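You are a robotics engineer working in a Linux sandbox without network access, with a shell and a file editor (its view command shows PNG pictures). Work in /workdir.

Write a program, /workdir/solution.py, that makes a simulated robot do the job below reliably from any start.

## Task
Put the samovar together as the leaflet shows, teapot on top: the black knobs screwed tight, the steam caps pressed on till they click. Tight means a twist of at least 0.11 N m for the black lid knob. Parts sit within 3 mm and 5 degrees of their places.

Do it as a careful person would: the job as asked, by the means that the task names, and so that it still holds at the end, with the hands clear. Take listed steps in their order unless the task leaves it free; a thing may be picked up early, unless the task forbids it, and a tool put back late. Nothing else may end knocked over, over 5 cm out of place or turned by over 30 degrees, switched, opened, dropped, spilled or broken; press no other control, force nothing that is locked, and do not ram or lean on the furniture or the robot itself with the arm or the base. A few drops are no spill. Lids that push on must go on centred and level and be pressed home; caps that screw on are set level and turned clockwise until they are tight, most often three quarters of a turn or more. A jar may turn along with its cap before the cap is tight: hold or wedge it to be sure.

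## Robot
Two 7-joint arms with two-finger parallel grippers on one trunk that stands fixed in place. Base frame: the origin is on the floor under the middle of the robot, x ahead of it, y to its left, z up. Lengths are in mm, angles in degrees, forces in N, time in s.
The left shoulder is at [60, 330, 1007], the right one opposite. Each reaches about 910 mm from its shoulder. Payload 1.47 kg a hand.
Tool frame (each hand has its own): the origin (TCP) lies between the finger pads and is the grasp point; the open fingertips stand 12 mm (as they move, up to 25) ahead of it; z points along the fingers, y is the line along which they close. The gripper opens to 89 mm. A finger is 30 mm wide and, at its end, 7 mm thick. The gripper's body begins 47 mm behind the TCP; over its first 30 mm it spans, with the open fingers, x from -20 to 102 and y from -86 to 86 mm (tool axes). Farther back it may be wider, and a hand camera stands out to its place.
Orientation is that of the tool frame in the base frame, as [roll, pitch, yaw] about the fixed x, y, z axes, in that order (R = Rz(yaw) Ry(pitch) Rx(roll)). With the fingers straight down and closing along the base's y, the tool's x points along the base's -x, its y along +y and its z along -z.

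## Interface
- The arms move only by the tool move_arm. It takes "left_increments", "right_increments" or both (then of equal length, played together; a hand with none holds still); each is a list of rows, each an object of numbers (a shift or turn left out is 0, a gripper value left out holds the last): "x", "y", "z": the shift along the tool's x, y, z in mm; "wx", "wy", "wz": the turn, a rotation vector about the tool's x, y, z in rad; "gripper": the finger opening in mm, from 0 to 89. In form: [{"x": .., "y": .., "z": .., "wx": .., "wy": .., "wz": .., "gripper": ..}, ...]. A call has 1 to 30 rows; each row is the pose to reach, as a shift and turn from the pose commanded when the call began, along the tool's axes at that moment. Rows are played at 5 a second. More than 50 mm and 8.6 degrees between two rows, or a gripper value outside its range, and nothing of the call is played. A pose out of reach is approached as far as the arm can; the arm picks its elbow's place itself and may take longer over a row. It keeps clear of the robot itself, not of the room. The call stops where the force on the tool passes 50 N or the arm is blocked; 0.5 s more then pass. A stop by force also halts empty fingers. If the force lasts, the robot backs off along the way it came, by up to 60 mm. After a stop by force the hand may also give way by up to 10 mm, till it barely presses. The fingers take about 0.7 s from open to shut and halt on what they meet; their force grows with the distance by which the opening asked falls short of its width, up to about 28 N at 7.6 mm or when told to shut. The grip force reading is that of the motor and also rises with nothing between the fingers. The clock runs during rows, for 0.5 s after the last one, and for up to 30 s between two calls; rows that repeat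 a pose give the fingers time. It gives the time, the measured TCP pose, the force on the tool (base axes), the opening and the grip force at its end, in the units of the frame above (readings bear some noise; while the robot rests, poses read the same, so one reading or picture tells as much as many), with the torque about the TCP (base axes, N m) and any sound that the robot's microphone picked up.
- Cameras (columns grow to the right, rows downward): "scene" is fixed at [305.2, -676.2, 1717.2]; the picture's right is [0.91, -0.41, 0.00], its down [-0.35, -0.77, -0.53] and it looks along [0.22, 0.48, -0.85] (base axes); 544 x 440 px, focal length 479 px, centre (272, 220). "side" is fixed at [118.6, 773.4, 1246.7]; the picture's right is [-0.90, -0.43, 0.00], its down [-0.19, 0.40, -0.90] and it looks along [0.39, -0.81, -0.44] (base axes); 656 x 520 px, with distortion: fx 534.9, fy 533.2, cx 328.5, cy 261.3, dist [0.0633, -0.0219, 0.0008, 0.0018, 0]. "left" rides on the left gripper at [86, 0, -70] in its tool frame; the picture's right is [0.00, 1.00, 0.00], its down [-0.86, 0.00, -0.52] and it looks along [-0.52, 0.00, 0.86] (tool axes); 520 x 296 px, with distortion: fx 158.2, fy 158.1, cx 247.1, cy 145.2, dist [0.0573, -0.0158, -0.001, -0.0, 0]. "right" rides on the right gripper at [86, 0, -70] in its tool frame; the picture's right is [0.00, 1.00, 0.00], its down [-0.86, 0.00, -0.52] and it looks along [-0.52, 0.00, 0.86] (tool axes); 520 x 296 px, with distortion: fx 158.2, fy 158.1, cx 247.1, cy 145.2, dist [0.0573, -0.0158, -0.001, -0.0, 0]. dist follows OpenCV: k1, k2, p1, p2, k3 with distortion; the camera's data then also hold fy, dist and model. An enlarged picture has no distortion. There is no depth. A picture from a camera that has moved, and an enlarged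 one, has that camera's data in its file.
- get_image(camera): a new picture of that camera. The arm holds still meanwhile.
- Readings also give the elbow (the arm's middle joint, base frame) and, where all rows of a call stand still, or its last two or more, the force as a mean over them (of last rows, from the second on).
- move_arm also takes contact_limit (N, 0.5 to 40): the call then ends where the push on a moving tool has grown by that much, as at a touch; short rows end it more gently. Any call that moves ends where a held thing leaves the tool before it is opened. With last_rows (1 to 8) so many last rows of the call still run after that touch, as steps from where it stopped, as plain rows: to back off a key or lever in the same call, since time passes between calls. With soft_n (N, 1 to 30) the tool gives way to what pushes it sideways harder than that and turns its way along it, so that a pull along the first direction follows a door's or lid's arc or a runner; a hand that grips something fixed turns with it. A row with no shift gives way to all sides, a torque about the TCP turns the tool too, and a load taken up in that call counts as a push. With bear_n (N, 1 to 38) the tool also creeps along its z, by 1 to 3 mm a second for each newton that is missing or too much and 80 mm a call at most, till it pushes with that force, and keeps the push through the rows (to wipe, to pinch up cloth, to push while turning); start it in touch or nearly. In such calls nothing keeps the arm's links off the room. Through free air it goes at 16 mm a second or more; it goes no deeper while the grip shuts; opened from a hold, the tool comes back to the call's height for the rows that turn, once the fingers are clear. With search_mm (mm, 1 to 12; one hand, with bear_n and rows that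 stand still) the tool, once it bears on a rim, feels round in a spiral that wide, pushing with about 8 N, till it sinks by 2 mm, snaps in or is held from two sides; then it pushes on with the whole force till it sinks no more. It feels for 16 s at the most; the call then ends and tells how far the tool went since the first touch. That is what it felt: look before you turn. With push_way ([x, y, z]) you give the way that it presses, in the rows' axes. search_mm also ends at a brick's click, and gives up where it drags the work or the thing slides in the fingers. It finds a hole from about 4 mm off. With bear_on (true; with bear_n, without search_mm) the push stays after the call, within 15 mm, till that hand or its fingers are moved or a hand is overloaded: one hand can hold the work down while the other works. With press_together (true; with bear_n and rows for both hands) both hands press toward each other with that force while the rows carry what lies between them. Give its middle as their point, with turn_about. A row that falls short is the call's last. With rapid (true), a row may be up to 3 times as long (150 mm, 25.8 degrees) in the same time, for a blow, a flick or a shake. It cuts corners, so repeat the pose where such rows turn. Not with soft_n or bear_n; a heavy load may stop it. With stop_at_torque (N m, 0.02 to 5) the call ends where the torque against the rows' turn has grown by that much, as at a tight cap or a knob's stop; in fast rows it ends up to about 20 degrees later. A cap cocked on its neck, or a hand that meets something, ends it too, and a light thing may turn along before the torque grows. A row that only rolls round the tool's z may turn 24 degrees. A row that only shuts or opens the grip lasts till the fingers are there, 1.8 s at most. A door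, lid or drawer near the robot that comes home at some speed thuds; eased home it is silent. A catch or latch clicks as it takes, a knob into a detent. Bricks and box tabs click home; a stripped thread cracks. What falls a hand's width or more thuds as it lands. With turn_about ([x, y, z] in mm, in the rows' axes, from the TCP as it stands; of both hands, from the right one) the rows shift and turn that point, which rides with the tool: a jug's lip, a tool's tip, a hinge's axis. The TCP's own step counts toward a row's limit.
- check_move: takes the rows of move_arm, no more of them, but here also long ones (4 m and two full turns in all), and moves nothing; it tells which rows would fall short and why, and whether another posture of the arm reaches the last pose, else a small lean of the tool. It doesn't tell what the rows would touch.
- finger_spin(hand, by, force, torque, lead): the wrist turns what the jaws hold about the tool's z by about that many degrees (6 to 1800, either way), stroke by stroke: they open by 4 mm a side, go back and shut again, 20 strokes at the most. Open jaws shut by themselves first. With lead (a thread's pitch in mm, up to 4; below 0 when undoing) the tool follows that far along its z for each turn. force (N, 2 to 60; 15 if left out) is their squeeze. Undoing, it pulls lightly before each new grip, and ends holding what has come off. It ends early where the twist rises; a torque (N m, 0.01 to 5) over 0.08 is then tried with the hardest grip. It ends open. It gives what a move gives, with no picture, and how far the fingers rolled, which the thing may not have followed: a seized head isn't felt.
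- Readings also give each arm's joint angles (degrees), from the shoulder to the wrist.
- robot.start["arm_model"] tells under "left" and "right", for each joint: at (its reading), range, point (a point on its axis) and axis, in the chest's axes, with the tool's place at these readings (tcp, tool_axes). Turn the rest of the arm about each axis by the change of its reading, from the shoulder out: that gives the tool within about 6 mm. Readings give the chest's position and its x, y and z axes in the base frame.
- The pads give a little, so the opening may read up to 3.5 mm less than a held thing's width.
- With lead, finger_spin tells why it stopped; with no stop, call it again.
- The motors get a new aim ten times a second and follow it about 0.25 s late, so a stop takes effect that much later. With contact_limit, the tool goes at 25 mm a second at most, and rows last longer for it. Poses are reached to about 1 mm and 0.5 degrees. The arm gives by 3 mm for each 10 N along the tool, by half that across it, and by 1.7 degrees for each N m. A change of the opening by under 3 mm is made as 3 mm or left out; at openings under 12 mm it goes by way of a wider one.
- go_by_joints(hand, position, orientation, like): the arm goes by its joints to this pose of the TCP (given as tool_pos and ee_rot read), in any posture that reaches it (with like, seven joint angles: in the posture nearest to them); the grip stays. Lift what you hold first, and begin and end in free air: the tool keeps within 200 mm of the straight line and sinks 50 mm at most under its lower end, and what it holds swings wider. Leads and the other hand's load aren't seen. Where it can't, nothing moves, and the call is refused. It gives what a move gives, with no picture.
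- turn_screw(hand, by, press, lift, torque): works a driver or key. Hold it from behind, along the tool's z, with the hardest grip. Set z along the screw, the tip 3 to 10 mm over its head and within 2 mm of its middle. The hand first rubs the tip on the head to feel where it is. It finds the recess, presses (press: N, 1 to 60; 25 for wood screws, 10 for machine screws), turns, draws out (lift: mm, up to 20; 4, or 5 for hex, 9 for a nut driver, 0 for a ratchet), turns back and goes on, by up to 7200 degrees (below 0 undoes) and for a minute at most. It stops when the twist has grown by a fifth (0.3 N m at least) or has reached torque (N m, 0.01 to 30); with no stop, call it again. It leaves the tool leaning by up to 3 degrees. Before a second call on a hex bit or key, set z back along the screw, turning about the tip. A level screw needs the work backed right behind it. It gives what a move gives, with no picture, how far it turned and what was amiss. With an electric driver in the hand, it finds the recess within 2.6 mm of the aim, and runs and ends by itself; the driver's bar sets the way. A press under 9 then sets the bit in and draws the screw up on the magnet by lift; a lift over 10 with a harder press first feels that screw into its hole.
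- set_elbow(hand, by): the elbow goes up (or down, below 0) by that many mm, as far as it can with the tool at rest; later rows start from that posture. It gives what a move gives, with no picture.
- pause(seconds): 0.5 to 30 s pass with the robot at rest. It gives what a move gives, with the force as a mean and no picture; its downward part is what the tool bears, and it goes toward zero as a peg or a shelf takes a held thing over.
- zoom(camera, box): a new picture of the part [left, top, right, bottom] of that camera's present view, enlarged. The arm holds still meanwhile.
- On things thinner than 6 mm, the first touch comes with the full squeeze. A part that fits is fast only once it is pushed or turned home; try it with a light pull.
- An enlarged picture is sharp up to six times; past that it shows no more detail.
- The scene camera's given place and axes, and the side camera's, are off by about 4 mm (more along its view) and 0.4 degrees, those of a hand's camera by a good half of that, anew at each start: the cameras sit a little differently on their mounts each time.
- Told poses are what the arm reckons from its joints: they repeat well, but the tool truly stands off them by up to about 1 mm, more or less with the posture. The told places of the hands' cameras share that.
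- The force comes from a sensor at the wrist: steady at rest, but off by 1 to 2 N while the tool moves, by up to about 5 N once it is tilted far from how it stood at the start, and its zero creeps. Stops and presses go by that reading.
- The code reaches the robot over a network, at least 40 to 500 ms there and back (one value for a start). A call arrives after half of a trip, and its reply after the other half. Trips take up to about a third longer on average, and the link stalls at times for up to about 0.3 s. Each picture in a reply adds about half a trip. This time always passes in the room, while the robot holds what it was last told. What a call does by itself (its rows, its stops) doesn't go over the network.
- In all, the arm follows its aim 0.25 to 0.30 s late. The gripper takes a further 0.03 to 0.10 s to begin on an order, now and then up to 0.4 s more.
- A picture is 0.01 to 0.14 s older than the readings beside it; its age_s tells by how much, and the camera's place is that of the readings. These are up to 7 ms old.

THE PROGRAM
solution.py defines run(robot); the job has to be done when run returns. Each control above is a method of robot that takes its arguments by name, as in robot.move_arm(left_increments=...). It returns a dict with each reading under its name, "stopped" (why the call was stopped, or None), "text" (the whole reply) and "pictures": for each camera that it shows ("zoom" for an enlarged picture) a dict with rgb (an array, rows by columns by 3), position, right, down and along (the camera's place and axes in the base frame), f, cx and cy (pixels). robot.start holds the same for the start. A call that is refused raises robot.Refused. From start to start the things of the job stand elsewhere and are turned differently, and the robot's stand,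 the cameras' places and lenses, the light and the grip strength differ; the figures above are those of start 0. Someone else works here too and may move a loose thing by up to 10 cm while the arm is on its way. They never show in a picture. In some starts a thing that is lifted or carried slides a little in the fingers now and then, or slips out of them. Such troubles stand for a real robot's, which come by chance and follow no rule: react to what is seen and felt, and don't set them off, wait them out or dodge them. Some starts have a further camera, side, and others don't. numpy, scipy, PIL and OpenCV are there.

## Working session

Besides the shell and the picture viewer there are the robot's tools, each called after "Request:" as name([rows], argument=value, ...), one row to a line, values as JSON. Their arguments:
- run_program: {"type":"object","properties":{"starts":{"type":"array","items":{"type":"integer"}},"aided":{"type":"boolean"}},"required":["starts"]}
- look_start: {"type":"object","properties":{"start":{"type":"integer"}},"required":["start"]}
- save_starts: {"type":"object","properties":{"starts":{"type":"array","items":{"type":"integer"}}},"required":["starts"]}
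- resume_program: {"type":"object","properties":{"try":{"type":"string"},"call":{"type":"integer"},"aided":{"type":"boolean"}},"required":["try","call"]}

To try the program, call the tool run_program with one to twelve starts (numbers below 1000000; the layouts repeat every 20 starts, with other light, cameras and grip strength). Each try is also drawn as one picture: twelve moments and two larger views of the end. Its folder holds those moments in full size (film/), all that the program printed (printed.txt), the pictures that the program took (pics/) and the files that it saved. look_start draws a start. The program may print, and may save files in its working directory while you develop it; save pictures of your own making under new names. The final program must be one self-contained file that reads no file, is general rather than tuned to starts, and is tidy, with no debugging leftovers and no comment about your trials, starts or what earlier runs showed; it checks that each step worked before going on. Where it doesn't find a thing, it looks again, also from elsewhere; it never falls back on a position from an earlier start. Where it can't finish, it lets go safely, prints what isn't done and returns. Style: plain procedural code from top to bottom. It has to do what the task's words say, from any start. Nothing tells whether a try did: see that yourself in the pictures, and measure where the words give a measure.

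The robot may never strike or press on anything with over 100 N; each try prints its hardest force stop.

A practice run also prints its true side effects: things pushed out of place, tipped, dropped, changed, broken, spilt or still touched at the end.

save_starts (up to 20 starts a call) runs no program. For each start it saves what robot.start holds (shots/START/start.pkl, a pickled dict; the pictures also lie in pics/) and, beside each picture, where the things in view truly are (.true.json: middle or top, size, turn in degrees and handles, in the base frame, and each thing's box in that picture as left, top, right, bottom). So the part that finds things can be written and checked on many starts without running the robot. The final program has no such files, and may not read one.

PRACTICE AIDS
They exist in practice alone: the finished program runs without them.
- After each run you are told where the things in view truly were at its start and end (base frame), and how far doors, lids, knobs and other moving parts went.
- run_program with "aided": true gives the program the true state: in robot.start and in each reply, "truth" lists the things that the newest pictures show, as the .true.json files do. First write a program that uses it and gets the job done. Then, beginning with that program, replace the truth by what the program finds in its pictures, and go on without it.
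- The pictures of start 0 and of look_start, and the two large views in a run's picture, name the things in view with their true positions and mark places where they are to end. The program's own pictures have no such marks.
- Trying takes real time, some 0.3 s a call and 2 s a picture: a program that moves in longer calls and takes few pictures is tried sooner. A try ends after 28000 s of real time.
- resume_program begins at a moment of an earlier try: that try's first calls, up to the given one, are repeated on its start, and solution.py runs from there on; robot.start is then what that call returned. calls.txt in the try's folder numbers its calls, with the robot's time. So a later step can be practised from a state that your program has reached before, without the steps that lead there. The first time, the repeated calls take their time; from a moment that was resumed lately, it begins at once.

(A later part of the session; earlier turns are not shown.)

View /workdir/pics/m.png

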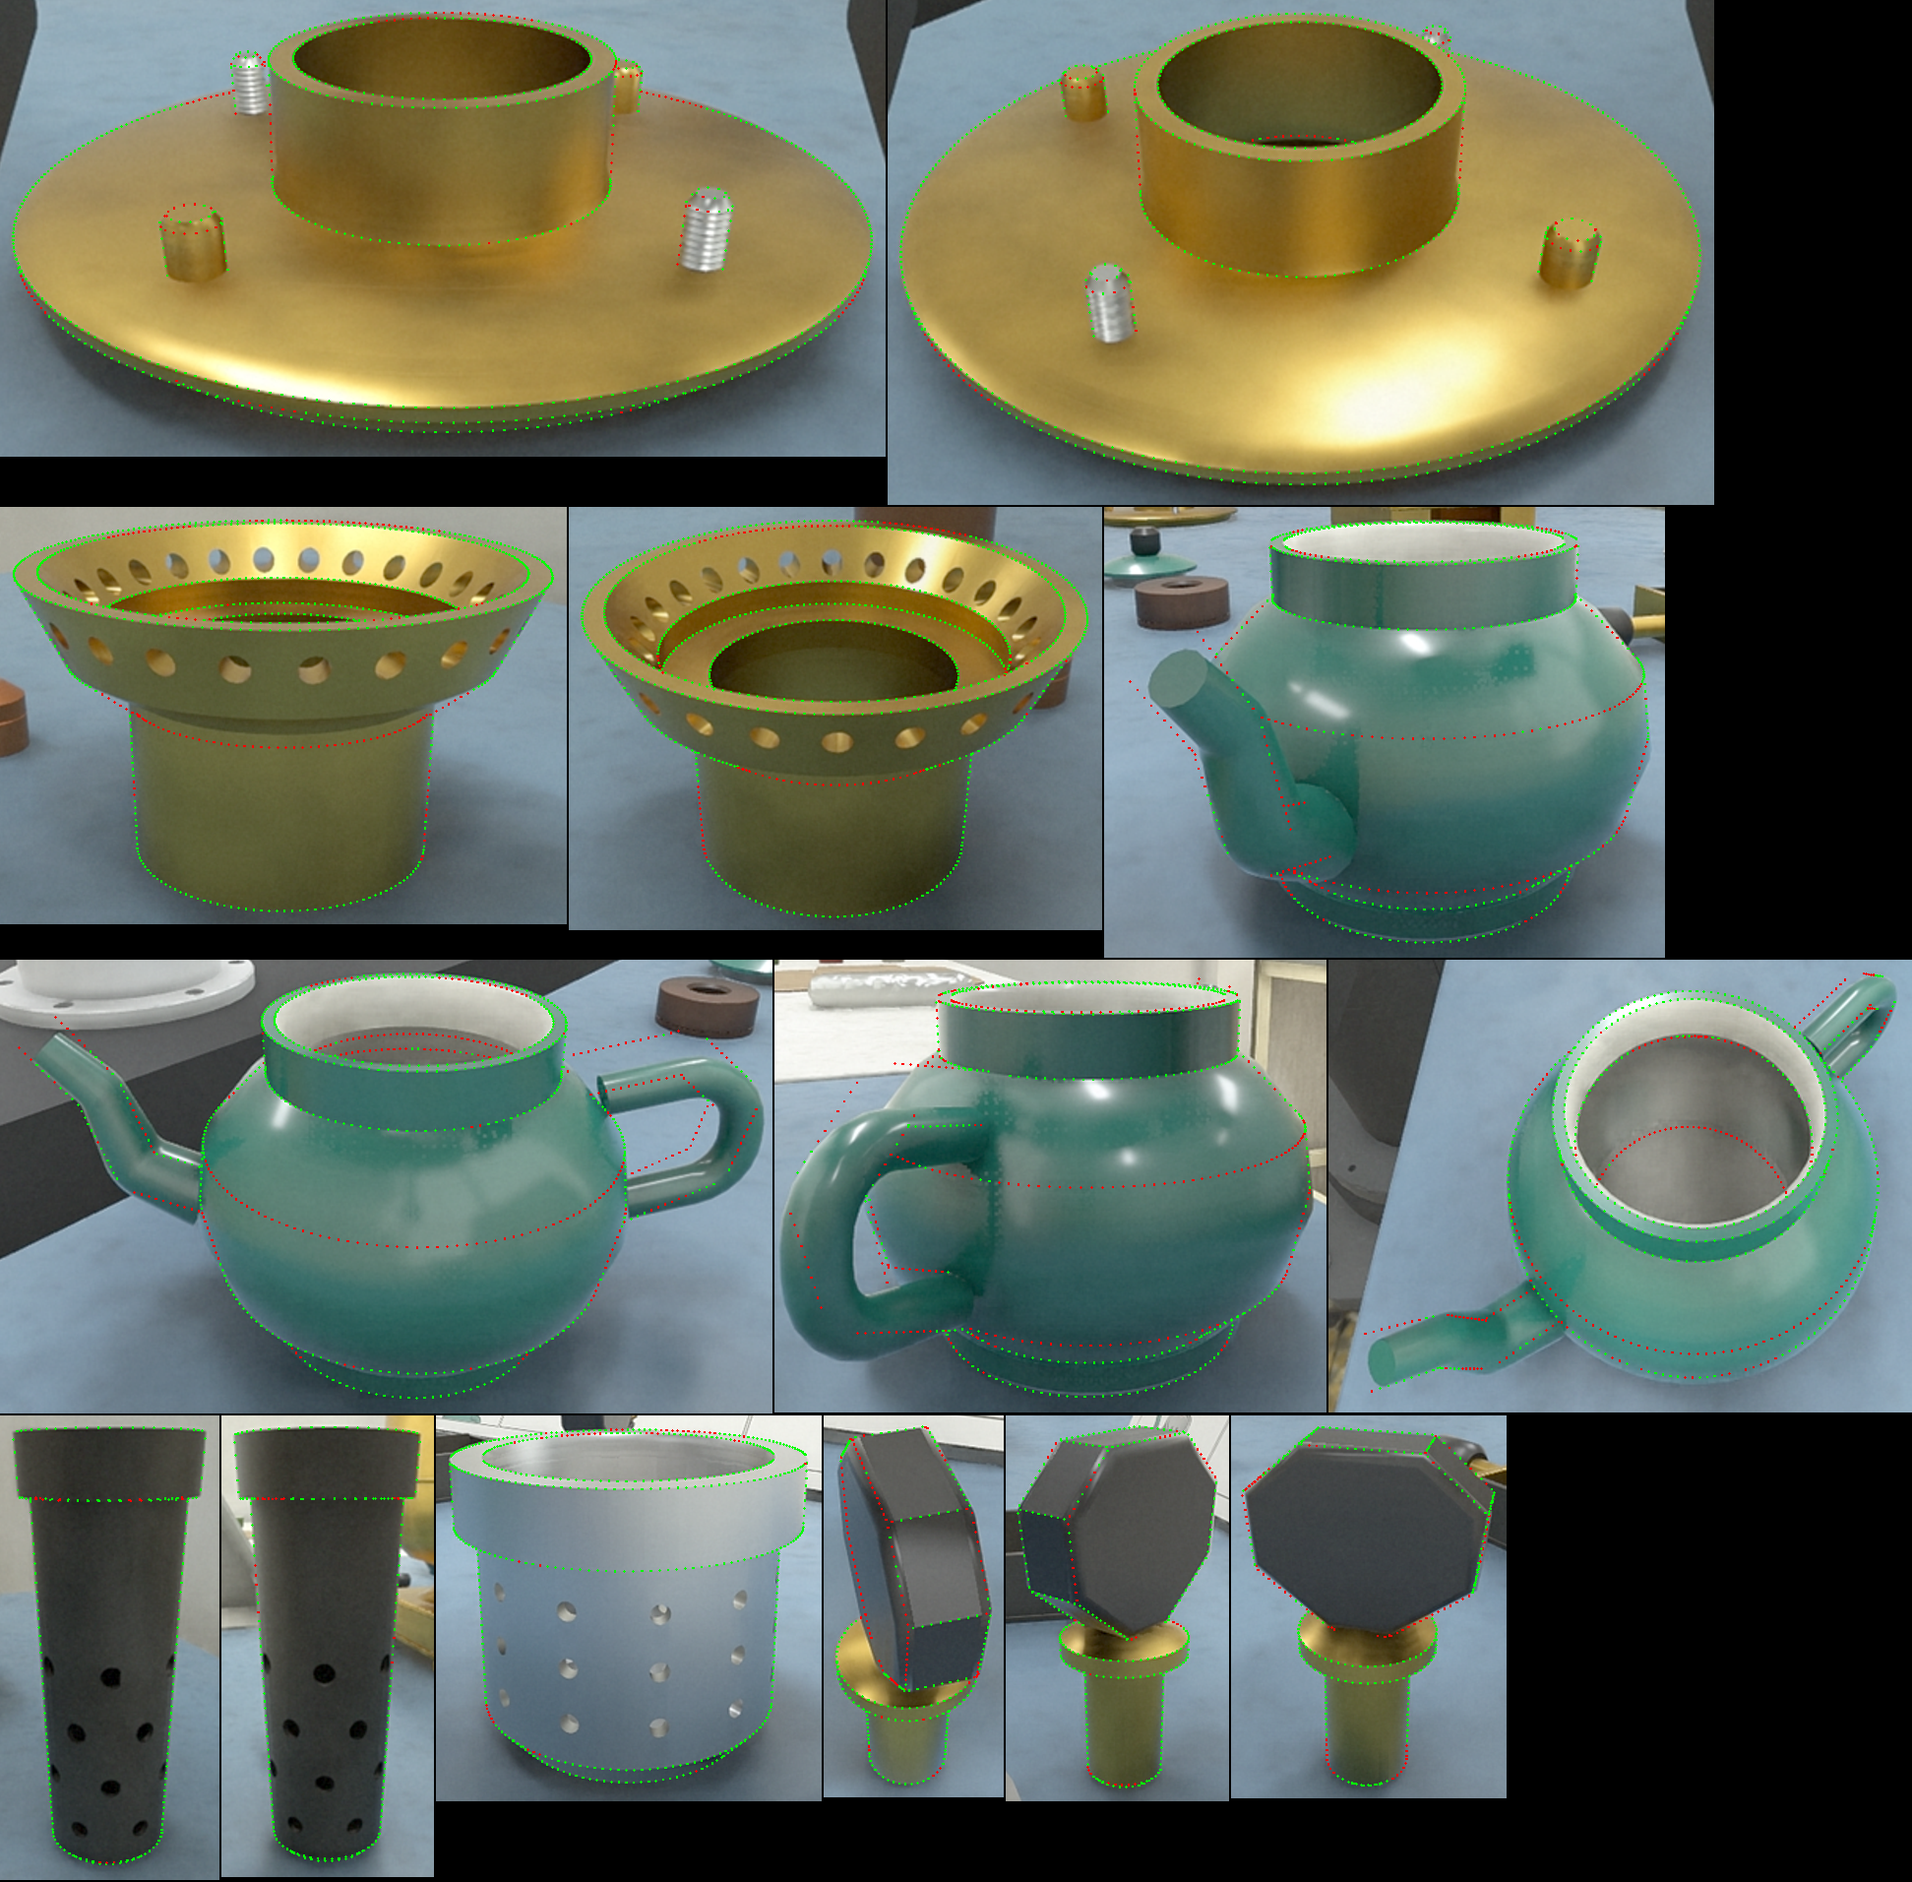

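```bash
cd /workdir && ls -la . dev test | cut -c1-150 && wc -l dev/*.py test/*.py && cat build.sh show.sh
```

```text
.:
total 104
drwxr-xr-x  9 agent agent  4096 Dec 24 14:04 .
drwxr-xr-x 22 root  root   4096 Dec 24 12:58 ..
drwxr-xr-x  2 agent agent  4096 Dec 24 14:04 __pycache__
-rwxr-xr-x  1 agent agent   266 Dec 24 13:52 build.sh
drwxr-xr-x  3 agent agent  4096 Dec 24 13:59 dev
drwxr-xr-x  2 agent agent  4096 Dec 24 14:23 pics
drwxr-xr-x 13 agent agent  4096 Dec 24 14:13 runs
drwxr-xr-x 22 agent agent  4096 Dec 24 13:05 shots
-rwxr-xr-x  1 agent agent   185 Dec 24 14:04 show.sh
-rw-r--r--  1 agent agent 60874 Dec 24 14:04 solution.py
drwxr-xr-x  3 agent agent  4096 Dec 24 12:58 start0
drwxr-xr-x  2 agent agent  4096 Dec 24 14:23 test

dev:
total 104
drwxr-xr-x 3 agent agent  4096 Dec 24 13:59 .
drwxr-xr-x 9 agent agent  4096 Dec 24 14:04 ..
-rw-r--r-- 1 agent agent  8969 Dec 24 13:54 a_geo.py
-rw-r--r-- 1 agent agent  4295 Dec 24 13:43 b_parts.py
-rw-r--r-- 1 agent agent  9375 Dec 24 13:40 c_fit.py
-rw-r--r-- 1 agent agent 10496 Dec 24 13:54 d_arm.py
-rw-r--r-- 1 agent agent  2938 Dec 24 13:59 e_look.py
-rw-r--r-- 1 agent agent  9071 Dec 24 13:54 f_plan.py
-rw-r--r-- 1 agent agent  3598 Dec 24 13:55 h_work.py
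-rw-r--r-- 1 agent agent  3305 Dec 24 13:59 hooks.py
-rw-r--r-- 1 agent agent   153 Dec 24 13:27 load.py
-rw-r--r-- 1 agent agent   778 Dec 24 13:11 mont.py
drwxr-xr-x 2 agent agent  4096 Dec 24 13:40 old
-rw-r--r-- 1 agent agent  1509 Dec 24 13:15 rect.py
-rw-r--r-- 1 agent agent  4442 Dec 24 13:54 tools.py
-rw-r--r-- 1 agent agent  2074 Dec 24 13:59 y_job.py

test:
total 44
drwxr-xr-x 2 agent agent 4096 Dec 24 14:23 .
drwxr-xr-x 9 agent agent 4096 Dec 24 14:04 ..
-rw-r--r-- 1 agent agent  675 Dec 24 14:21 data.py
-rw-r--r-- 1 agent agent 1805 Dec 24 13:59 m1.py
-rw-r--r-- 1 agent agent 2311 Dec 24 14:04 m2.py
-rw-r--r-- 1 agent agent  914 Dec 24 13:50 pan.py
-rw-r--r-- 1 agent agent 1040 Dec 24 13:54 plan.py
-rw-r--r-- 1 agent agent 6444 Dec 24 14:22 refine.py
-rw-r--r-- 1 agent agent  482 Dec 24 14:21 see.py
-rw-r--r-- 1 agent agent  539 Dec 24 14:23 see2.py
-rw-r--r-- 1 agent agent    0 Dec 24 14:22 templates.py
  220 dev/a_geo.py
   63 dev/b_parts.py
  172 dev/c_fit.py
  237 dev/d_arm.py
   55 dev/e_look.py
  206 dev/f_plan.py
   88 dev/h_work.py
   50 dev/hooks.py
    3 dev/load.py
   16 dev/mont.py
   27 dev/rect.py
   65 dev/tools.py
   41 dev/y_job.py
   12 test/data.py
   31 test/m1.py
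   31 test/m2.py
   11 test/pan.py
   19 test/plan.py
   70 test/refine.py
    9 test/see.py
    9 test/see2.py
    0 test/templates.py
 1435 total
#!/bin/bash
# build.sh [dev main]: with a dev main, the hooks are added
cd /workdir
if [ -n "$1" ]; then cat dev/[a-y]_*.py dev/tools.py dev/hooks.py "$1" > solution.py; else cat dev/[a-z]_*.py > solution.py; fi
python -m py_compile solution.py && wc -l solution.py
#!/bin/bash
# show.sh run [from-pattern [to-pattern]]
f=$(ls -d /workdir/runs/$1*)/printed.txt
sed -n "/${2:-.}/,/${3:-NEVERMATCH}/p" $f | grep -v "move_arm.* {} p" | cut -c1-${W:-200}
```

```bash
cd /workdir && cat dev/a_geo.py dev/b_parts.py dev/c_fit.py
```

```text
from types import SimpleNamespace

import cv2
import numpy as np
from scipy import ndimage
from scipy.optimize import least_squares
from scipy.spatial import Delaunay, cKDTree
from scipy.spatial.transform import Rotation


# ---------------------------------------------------------------- poses (4 x 4, mm, degrees)

def shift(x=0.0, y=0.0, z=0.0):
    pose = np.eye(4)
    pose[:3, 3] = x, y, z
    return pose


def turn(x=0.0, y=0.0, z=0.0):
    pose = np.eye(4)
    pose[:3, :3] = Rotation.from_rotvec([x, y, z], degrees=True).as_matrix()
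    return pose


def inverse(pose):
    return np.linalg.inv(pose)


def place(pose, points):
    return np.asarray(points, float) @ pose[:3, :3].T + pose[:3, 3]


def moved(pose, step):
    """The pose shifted by step[:3] and turned about its own origin by step[3:], in the outer axes."""
    result = turn(*step[3:]) @ pose
    result[:3, 3] = pose[:3, 3] + step[:3]
    return result


def difference(start, end):
    """The step that takes start to end."""
    rotation = Rotation.from_matrix(end[:3, :3] @ start[:3, :3].T).as_rotvec(degrees=True)
    return np.r_[end[:3, 3] - start[:3, 3], rotation]


def wrap(angle, period=360.0):
    return (angle + period / 2) % period - period / 2


def bearing(vector):
    return np.degrees(np.arctan2(vector[1], vector[0]))


def lean(pose):
    return np.degrees(np.arccos(np.clip(pose[2, 2], -1, 1)))


def length(vector):
    return float(np.linalg.norm(vector))


# ---------------------------------------------------------------- solids

GRID = 5


def solid(outline, depth, at, colour):
    """An anticlockwise outline, spun about z (depth None) or drawn out along z over depth."""
    outline = np.array(outline, float)
    corner = outline.min(0) - 1
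    size = np.ceil((outline.max(0) + 1 - corner) * GRID).astype(int)
    filled = np.zeros(size[::-1], np.uint8)
    cv2.fillPoly(filled, [np.round(((outline - corner) * GRID - 0.5) * 16).astype(np.int32)], 1, shift=4)
    return {"outline": outline, "depth": depth, "at": np.eye(4) if at is None else at,
            "colour": colour, "corner": corner, "filled": filled > 0}


def lathe(colour, outline, at=None):
    return solid(outline, None, at, colour)


def prism(colour, outline, low, high, at=None):
    return solid(outline, (low, high), at, colour)


def block(colour, x, y, z, at=None):
    return prism(colour, [(x[0], y[0]), (x[1], y[0]), (x[1], y[1]), (x[0], y[1])], *z, at)


def rods(colour, path, radius):
    result = []
    for start, end in zip(np.array(path[:-1], float), np.array(path[1:], float)):
        span = length(end - start)
        at = shift(*start) @ turn(z=bearing(end - start)) @ turn(y=np.degrees(np.arccos((end - start)[2] / span)))
        result.append(lathe(colour, [(0, 0), (radius, 0), (radius, span), (0, span)], at))
        result[-1]["open ends"] = True
    return result


def posed(solids, pose):
    return [dict(item, at=pose @ item["at"]) for item in solids]


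def inside(item, points):
    """Which of the points, given in the solid's own frame, lie in it."""
    if item["depth"] is None:
        first, second, within = np.hypot(points[..., 0], points[..., 1]), points[..., 2], True
    else:
        first, second = points[..., 0], points[..., 1]
        within = (points[..., 2] > item["depth"][0]) & (points[..., 2] < item["depth"][1])
    rows, columns = item["filled"].shape
    column = np.clip((first - item["corner"][0]) * GRID, 0, columns - 1).astype(int)
    row = np.clip((second - item["corner"][1]) * GRID, 0, rows - 1).astype(int)
    return item["filled"][row, column] & within


def bounds(item):
    low, high = item["outline"].min(0), item["outline"].max(0)
    if item["depth"] is None:
        return np.array([-high[0], -high[0], low[1]]), np.array([high[0], high[0], high[1]])
    return np.r_[low, item["depth"][0]], np.r_[high, item["depth"][1]]


def hidden(solids, points, eye):
    """Which points the solids hide from the eye."""
    result = np.zeros(len(points), bool)
    for item in solids:
        back = inverse(item["at"])
        start = place(back, points)
        way = place(back, eye) - start
        span = np.linalg.norm(way, axis=1)
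        way = way / span[:, None] + 1e-9
        low, high = bounds(item)
        enter = np.minimum((low - start) / way, (high - start) / way).max(1).clip(0.7)
        leave = np.minimum(np.maximum((low - start) / way, (high - start) / way).min(1), span)
        rays = np.flatnonzero((leave > enter) & ~result)
        if len(rays):
            steps = np.linspace(0, 1, int((leave - enter)[rays].max() / 0.8) + 2)
            along = enter[rays, None] + (leave - enter)[rays, None] * steps
            result[rays] = inside(item, start[rays, None] + along[..., None] * way[rays, None]).any(1)
    return result


def stretch(start, end, spacing):
    count = max(1, int(round(length(end - start) / spacing)))
    return start + (end - start) * ((np.arange(count) + 0.5) / count)[:, None]


def ring(radius, height, spacing):
    angles = np.linspace(0, 2 * np.pi, max(8, int(2 * np.pi * radius / spacing)), endpoint=False)
    return np.column_stack([radius * np.cos(angles), radius * np.sin(angles), np.full(len(angles), height)])


def outward(outline):
    sides = np.roll(outline, -1, axis=0) - outline
    return np.column_stack([sides[:, 1], -sides[:, 0]]) / np.linalg.norm(sides, axis=1)[:, None]


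def lathe_edges(item, eye, spacing):
    outline, normals = item["outline"], outward(item["outline"])
    for index, (radius, height) in enumerate(outline):
        before, after = normals[index - 1], normals[index]
        if radius > 0 and not item.get("open ends"):
            points = ring(radius, height, spacing)
            radial = points * [1, 1, 0] / radius
            first, second = radial * before[0] + [0, 0, before[1]], radial * after[0] + [0, 0, after[1]]
            facing = [((eye - points) * normal).sum(1) > 0 for normal in (first, second)]
            keep = (facing[0] | facing[1]) if before @ after < 0.82 else (facing[0] ^ facing[1])
            yield points[keep], np.cross([0, 0, 1], radial)[keep], (first + second)[keep]
        next_radius, next_height = outline[(index + 1) % len(outline)]
        if after[0] > 0.05:
            cosine = (radius - after[1] * (eye[2] - height) / after[0]) / max(length(eye[:2]), 1e-6)
            for side in (1, -1) if abs(cosine) < 1 else ():
                angle = np.arctan2(eye[1], eye[0]) + side * np.arccos(cosine)
                radial = np.array([np.cos(angle), np.sin(angle), 0])
                start, end = radial * radius + [0, 0, height], radial * next_radius + [0, 0, next_height]
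                yield stretch(start, end, spacing), end - start, radial * after[0] + [0, 0, after[1]]


def prism_edges(item, spacing):
    outline, normals = item["outline"], outward(item["outline"])
    for index, corner in enumerate(outline):
        start, end = np.r_[corner, item["depth"][0]], np.r_[corner, item["depth"][1]]
        yield stretch(start, end, spacing), end - start, np.r_[normals[index - 1] + normals[index], 0]
        for height, side in zip(item["depth"], (-1, 1)):
            start, end = np.r_[corner, height], np.r_[outline[(index + 1) % len(outline)], height]
            yield stretch(start, end, spacing), end - start, np.r_[normals[index], side]


def visible_edges(solids, eye, spacing, screens=()):
    """Points on the edges and outlines that the eye sees, and the edges' directions there."""
    points, ways, lifted = [], [], []
    for item in solids:
        spun = item["depth"] is None
        own_eye = place(inverse(item["at"]), eye)
        for spots, way, out in lathe_edges(item, own_eye, spacing) if spun else prism_edges(item, spacing):
            out = out / np.linalg.norm(out, axis=-1, keepdims=True)
            way = way / np.linalg.norm(way, axis=-1, keepdims=True)
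            points.append(place(item["at"], spots))
            lifted.append(place(item["at"], spots + 0.4 * out))
            ways.append(np.broadcast_to(way, spots.shape) @ item["at"][:3, :3].T)
    points, ways, lifted = np.vstack(points), np.vstack(ways), np.vstack(lifted)
    seen = ~hidden(list(solids) + list(screens), lifted, eye)
    return points[seen], ways[seen]


def surface(solids, spacing):
    """Points spread over the solids' surfaces."""
    points = []
    for item in solids:
        outline = item["outline"]
        rim = np.vstack([outline] + [stretch(a, b, spacing) for a, b in zip(outline, np.roll(outline, -1, axis=0))])
        if item["depth"] is None:
            spots = [ring(radius, height, spacing) for radius, height in rim if radius > 0]
        else:
            low, high = item["depth"]
            heights = np.linspace(low, high, int((high - low) / spacing) + 2)
            spots = [np.column_stack([rim, np.full(len(rim), height)]) for height in heights]
        points.append(place(item["at"], np.vstack(spots)))
    return np.vstack(points)


# ---------------------------------------------------------------- the parts; z = 0 is where each stands

ALONG_X = turn(y=90)
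UPRIGHT_XZ = turn(x=90)

BOILER_BODY = [lathe("brass", [(0, 36), (41.5, 36), (29, 47), (29, 58), (48, 65), (62, 79), (70.5, 99), (72, 120),
                               (70.5, 145), (63.8, 171), (65, 172), (65, 175), (61.3, 175), (60.4, 172), (67, 145),
                               (67, 99), (59, 81), (44, 70), (25.5, 70), (25.5, 100), (28.4, 110), (25.9, 110),
                               (22.7, 100), (22.7, 68), (0, 68)])]
TAP_AT = shift(-107.8, 0, 0)
TAP = [lathe("brass", [(0, 69), (9, 69), (11.9, 73), (11.9, 99), (9, 99), (7.4, 97.3), (7.4, 74), (0, 74)], TAP_AT),
       *rods("brass", [(-68, 0, 87), (-97, 0, 87)], 6.5),
       *rods("brass", [(-119, 0, 87), (-133, 0, 86), (-139, 0, 79), (-141, 0, 61)], 4.8)]
PLINTH = [block("brass", (-54, 54), (-54, 54), (33.5, 36)),
          block("brass", (-54, 54), (-54, 54), (9, 11.5)),
          block("brass", (-52, -26), (-52, 52), (11.5, 33.5)),
          block("brass", (26, 52), (-52, 52), (11.5, 33.5)),
          block("brass", (-26, 26), (-52, 52), (31.5, 33.5))]
HANDLES = [item for side in (1, -1) for item in rods("brown", [(-21, side * 90, 149), (21, side * 90, 149)], 7)]
BOILER = BOILER_BODY + TAP + PLINTH + HANDLES

STUDS = [shift(0, 48, 0), shift(0, -48, 0)]
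VENTS = [shift(48, 0, 0), shift(-48, 0, 0)]

SHAPES = {
    "plug": [lathe("brass", [(0, 0), (5.5, 0), (7, 1.5), (7, 24), (11, 24), (11, 26.7), (5, 29), (0, 29)]),
             prism("black", [(-5, 28), (5, 28), (16.8, 39), (17.7, 50), (9, 57.5), (-9, 57.5), (-17.7, 50),
                             (-16.8, 39)], -4.8, 4.8, UPRIGHT_XZ)],
    "pan": [block("black", (-64, 18.5), (-25, 25), (0, 2)),
            block("black", (-64, 18.5), (-25, -23), (2, 17)),
            block("black", (-64, 18.5), (23, 25), (2, 17)),
            block("black", (-64, -62), (-23, 23), (2, 17)),
            block("brass", (18.5, 21.5), (-30, 30), (0, 19)),
            *rods("brass", [(21.5, 0, 9.5), (42, 0, 9.5)], 4),
            lathe("black", [(0, 42), (5, 42), (8.5, 47), (8.5, 59), (5.5, 64), (0, 64)], shift(z=9.5) @ ALONG_X)],
    "tube": [lathe("copper", [(20.4, 0), (22, 0), (22, 145), (20.4, 145)])],
    "basket": [lathe("black", [(0, 0), (17, 0), (18.5, 2), (18.5, 102), (21.3, 102), (21.3, 112), (16.7, 112),
                               (16.7, 3), (0, 3)])],
    "lid": [lathe("brass", [(57, 0), (59.5, 0), (59.5, 6), (66, 6), (66, 8.5), (48, 10.5), (26.7, 11.5), (26, 30),
                            (22.3, 30), (22.3, 9), (57, 6)]),
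            *[lathe("steel", [(0, 10), (3, 10), (3, 20), (2, 21.5), (0, 21.5)], at) for at in STUDS],
            *[lathe("brass", [(0, 10), (4, 10), (4, 18), (2.8, 20), (0, 20)], at) for at in VENTS]],
    "knob": [lathe("black", [(0, 0), (7, 0), (7, 11), (11.5, 14), (11.5, 24), (8, 27), (0, 27)])],
    "cap": [lathe("copper", [(0, 0), (8, 0), (8, 11.5), (4, 15), (0, 15)])],
    "crown": [lathe("brass", [(22.3, 0), (25.5, 0), (25.5, 27), (35, 33), (42.5, 50), (39, 50), (30.7, 41),
                              (30.6, 36.2), (22.3, 36.2)])],
    "teapot": [lathe("green", [(0, 0), (29, 0), (29, 6), (38.5, 17), (41.5, 30), (38.5, 43), (27.5, 53.5), (27.5, 63),
                               (25, 63), (24.5, 50), (36, 42), (39, 30), (26, 5), (0, 5)]),
               *rods("green", [(38, 0, 24), (54, 0, 30), (61, 0, 47), (70, 0, 60)], 4.5),
               *rods("green", [(-31, 0, 50), (-52, 0, 55), (-63, 0, 46), (-59, 0, 31), (-40, 0, 21)], 4)],
    "strainer": [lathe("steel", [(0, 0), (20, 0), (23, 4), (23, 34), (26.5, 34), (26.5, 44), (22, 44), (21.5, 4),
                                 (0, 2)])],
    "teapot lid": [lathe("green", [(0, 0), (20, 0), (20.5, 6), (26.5, 6), (26.5, 8), (18, 11), (5, 13), (0, 13)]),
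                   lathe("black", [(0, 13), (5, 13), (8, 17), (8, 26), (5, 29.5), (0, 29.5)])],
}
SHAPES["boiler"] = BOILER
SHAPES["ring"] = [lathe("brown", [(7, 0), (21, 0), (21, 16), (7, 16)])]
SHAPES["leaflet"] = [prism("paper", [(0, 0), (193, 0), (135, 265)], -210, 210, UPRIGHT_XZ)]

CLOUDS = {name: surface(solids, 12 if name == "leaflet" else 5) for name, solids in SHAPES.items()}
HEIGHTS = {name: cloud[:, 2].max() for name, cloud in CLOUDS.items()}


# ---------------------------------------------------------------- fitting shapes to pictures

def project(view, points):
    """Pixel places (column, row) of points, and their depths."""
    local = place(inverse(view["camera"]), points)
    depth = local[..., 2]
    x, y = local[..., 0] / np.maximum(depth, 1), local[..., 1] / np.maximum(depth, 1)
    if view.get("dist") is not None:
        k1, k2, p1, p2, _ = view["dist"]
        square = np.minimum(x * x + y * y, 4)
        radial = 1 + k1 * square + k2 * square ** 2
        x, y = (x * radial + 2 * p1 * x * y + p2 * (square + 2 * x * x),
                y * radial + p1 * (square + 2 * y * y) + 2 * p2 * x * y)
    return np.stack([view["cx"] + view["f"] * x, view["cy"] + view.get("fy", view["f"]) * y], -1) - 0.5, depth


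def in_picture(view, pixels, margin=0):
    rows, columns = view["rgb"].shape[:2]
    return ((pixels >= margin) & (pixels <= np.array([columns, rows]) - 1 - margin)).all(-1)


def sample(image, pixels):
    flat = pixels.reshape(-1, 2).astype(np.float32)
    flat = np.vstack([flat, np.zeros((-len(flat) % 512, 2), np.float32)]).reshape(-1, 512, 2)
    values = cv2.remap(image, flat, None, cv2.INTER_LINEAR)
    return values.reshape(-1, *image.shape[2:])[:pixels[..., 0].size].reshape(pixels.shape[:-1] + image.shape[2:])


def slopes(view):
    """The picture's colour slopes along its columns and rows, in units of its grain."""
    if "slopes" not in view:
        image = cv2.GaussianBlur(np.sqrt(view["rgb"].astype(np.float32) + 8), (0, 0), 1.0)
        both = cv2.Sobel(image, cv2.CV_32F, 1, 0), cv2.Sobel(image, cv2.CV_32F, 0, 1)
        grain = max(float(np.percentile(np.linalg.norm(both[0], axis=2), 40)), 0.12)
        view["slopes"] = both[0] / grain, both[1] / grain
    return view["slopes"]


def edge_strength(view, pixels, normals):
    """How clearly (0 to 1) an edge with the given normal runs through each pixel."""
    by_column, by_row = (sample(image, pixels) for image in slopes(view))
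    across = np.linalg.norm(by_column * normals[..., :1] + by_row * normals[..., 1:], axis=-1)
    along = np.linalg.norm(by_row * normals[..., :1] - by_column * normals[..., 1:], axis=-1)
    return np.maximum(across - along, 0)


def edges_in_view(view, solids, pose, screens=(), spacing=5.0):
    """The visible edge points of solids at a pose (own frame), with their pixels and picture normals."""
    back = inverse(pose)
    eye = place(back, view["camera"][:3, 3])
    middle = solids[0]["at"][:3, 3] + [0, 0, bounds(solids[0])[1][2]]
    points, ways = visible_edges(solids, eye, spacing * length(eye - middle) / view["f"], posed(screens, back))
    pixels, depth = project(view, place(pose, points))
    way = project(view, place(pose, points + 0.2 * ways))[0] - pixels
    size = np.linalg.norm(way, axis=1)
    keep = (depth > 20) & (size > 0.04 * view["f"] / np.maximum(depth, 20)) & in_picture(view, pixels, 3)
    return points[keep], pixels[keep], (way[:, ::-1] * [1, -1])[keep] / size[keep, None]


def match_edges(view, pixels, normals, reach):
    """For each expected edge pixel, the offset along its normal of the edge in the picture, and a weight."""
    offsets = np.arange(-reach, reach + 0.25, 0.5)
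    spots = pixels[:, None] + offsets[:, None] * normals[:, None]
    along = normals[:, None, ::-1] * [1, -1]
    strength = sum(edge_strength(view, spots + step * along, normals[:, None]) for step in (-1.5, 0, 1.5)) / 3
    middle = strength[:, 1:-1]
    peaks = (middle >= strength[:, :-2]) & (middle > strength[:, 2:])
    merit = peaks * middle / (middle + 4) * np.exp(-(offsets[1:-1] / reach) ** 2)
    best, each = merit.argmax(1) + 1, np.arange(len(pixels))
    before, top, after = strength[each, best - 1], strength[each, best], strength[each, best + 1]
    fine = (0.25 * (before - after) / np.minimum(before - 2 * top + after, -1e-6)).clip(-0.25, 0.25)
    return offsets[best] + fine, (merit.max(1) > 0) * top ** 2 / (top ** 2 + 9)


def best_slide(view, pixels, normals, reach):
    """The slide in the picture, up to reach pixels, that lays the expected edges on real ones; and its merit."""
    if "edge maps" not in view:
        rows, columns = view["rgb"].shape[:2]
        grid = np.stack(np.meshgrid(np.arange(columns), np.arange(rows)), -1)
        maps = [edge_strength(view, grid, np.array([np.cos(angle), np.sin(angle)], np.float32))
                for angle in np.arange(8) * np.pi / 8]
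        view["edge maps"] = [cv2.GaussianBlur(each ** 2 / (each ** 2 + 16), (0, 0), 1.2) for each in maps]
    reach = int(reach) + 1
    maps = [np.pad(each, reach) for each in view["edge maps"]]
    kinds = np.round(np.arctan2(normals[:, 1], normals[:, 0]) / (np.pi / 8)).astype(int) % 8
    total = np.zeros((2 * reach + 1, 2 * reach + 1), np.float32)
    for kind, (column, row) in zip(kinds, np.round(pixels).astype(int)):
        total += maps[kind][row:row + 2 * reach + 1, column:column + 2 * reach + 1]
    row, column = np.unravel_index(total.argmax(), total.shape)
    return np.array([column, row]) - reach, total.max() / max(len(pixels), 30)


def adjust(views, solids, poses_of, freedom, screens=(), reaches=(7, 5, 3.5, 2.5, 2.5)):
    """Find the values for which poses_of(values), one pose of the solids for each view, lays them on their
    edges. freedom: how far from zero each value is likely to be. Gives the values and the share of edges found."""
    freedom = np.array(freedom, float)
    nudges = np.diag(freedom)[freedom > 0]
    scaled, share = np.zeros(len(nudges)), 0.0
    for reach in reaches:
        poses = poses_of(scaled @ nudges)
        nudged = [poses_of(scaled @ nudges + 0.01 * nudge) for nudge in nudges]
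        effects, offsets, weights = [], [], []
        for index, view in enumerate(views):
            points, pixels, normals = edges_in_view(view, solids, poses[index], screens)
            if len(points) < 12:
                continue
            offset, weight = match_edges(view, pixels, normals, reach)
            slides = np.array([project(view, place(each[index], points))[0] - pixels for each in nudged])
            effects.append((slides * normals).sum(2).T * 100)
            offsets.append(offset)
            weights.append(weight)
        if not effects:
            return scaled @ nudges, 0.0
        effect, offset, weight = np.vstack(effects), np.concatenate(offsets), np.concatenate(weights)
        step = np.zeros(len(nudges))
        for _ in range(6):
            trust = weight / (1 + ((offset - effect @ step) / (0.3 * reach)) ** 2) ** 2 / 4
            step = np.linalg.solve(effect.T @ (effect * trust[:, None]) + np.eye(len(step)),
                                   effect.T @ (offset * trust) - scaled)
        scaled = scaled + step
        share = float((weight * (abs(offset - effect @ step) < 1.3)).mean())
    return scaled @ nudges, share


def fit(view, solids, pose, freedom, screens=(), search=0.0, about=None):
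    """Lay solids on their edges in a picture. freedom: how far the pose may be off along and about the axes of
    the frame about; search: how far (mm) to look round first. Gives the pose and the share of edges found."""
    about = shift(*pose[:3, 3]) if about is None else about
    first = np.zeros(6)

    def varied(step):
        return about @ moved(np.eye(4), first + step) @ inverse(about) @ pose

    if search:
        points, pixels, normals = edges_in_view(view, solids, pose, screens)
        if len(points) < 12:
            return pose, 0.0
        middle = place(pose, points.mean(0))
        pixel, depth = project(view, middle)
        slide = best_slide(view, pixels, normals, search * view["f"] / depth)[0]
        effect = (project(view, middle + (about[:3, :3] * freedom[:3]).T * 0.01)[0] - pixel).T * 100
        first[:3] = np.linalg.solve(effect.T @ effect + np.eye(3) * 0.1, effect.T @ slide) * freedom[:3]
    step, share = adjust([view], solids, lambda values: [varied(values)], freedom, screens)
    return varied(step), share


def fit_mount(views, boiler, screens=()):
    """From views of the boiler from several sides: how the camera really sits on its mount, and the boiler."""
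    cameras = [view["camera"] for view in views]
    found = [fit(view, BOILER, boiler, (5, 5, 2, 0, 0, 1), screens, search=12)[0] for view in views]

    def poses_of(values):
        mount, pose = moved(np.eye(4), values[:6]), moved(boiler, np.r_[values[6:9], 0, 0, values[9]])
        return [camera @ inverse(camera @ mount) @ shift(*slack) @ pose
                for camera, slack in zip(cameras, values[10:].reshape(-1, 3))]

    freedom = np.r_[[2.5] * 3, [0.25] * 3, 20, 20, 5, 3, [0.3] * (3 * len(views))]
    rough = np.zeros(len(freedom))
    marks = [(0, 0, 175), (-110, 0, 100), (0, 0, 100)]

    def misses(values):
        poses = poses_of(np.r_[values * freedom[:10], rough[10:]])
        pixels = [project(view, place(pose, marks))[0] - project(view, place(seen, marks))[0]
                  for view, pose, seen in zip(views, poses, found)]
        return np.r_[np.ravel(pixels) / 2, values]

    rough[:10] = least_squares(misses, np.zeros(10), loss="soft_l1").x * freedom[:10]
    step, share = adjust(views, BOILER, lambda values: poses_of(rough + values), freedom, screens)
    values = rough + step
    return moved(np.eye(4), values[:6]), moved(boiler, np.r_[values[6:9], 0, 0, values[9]]), share
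```

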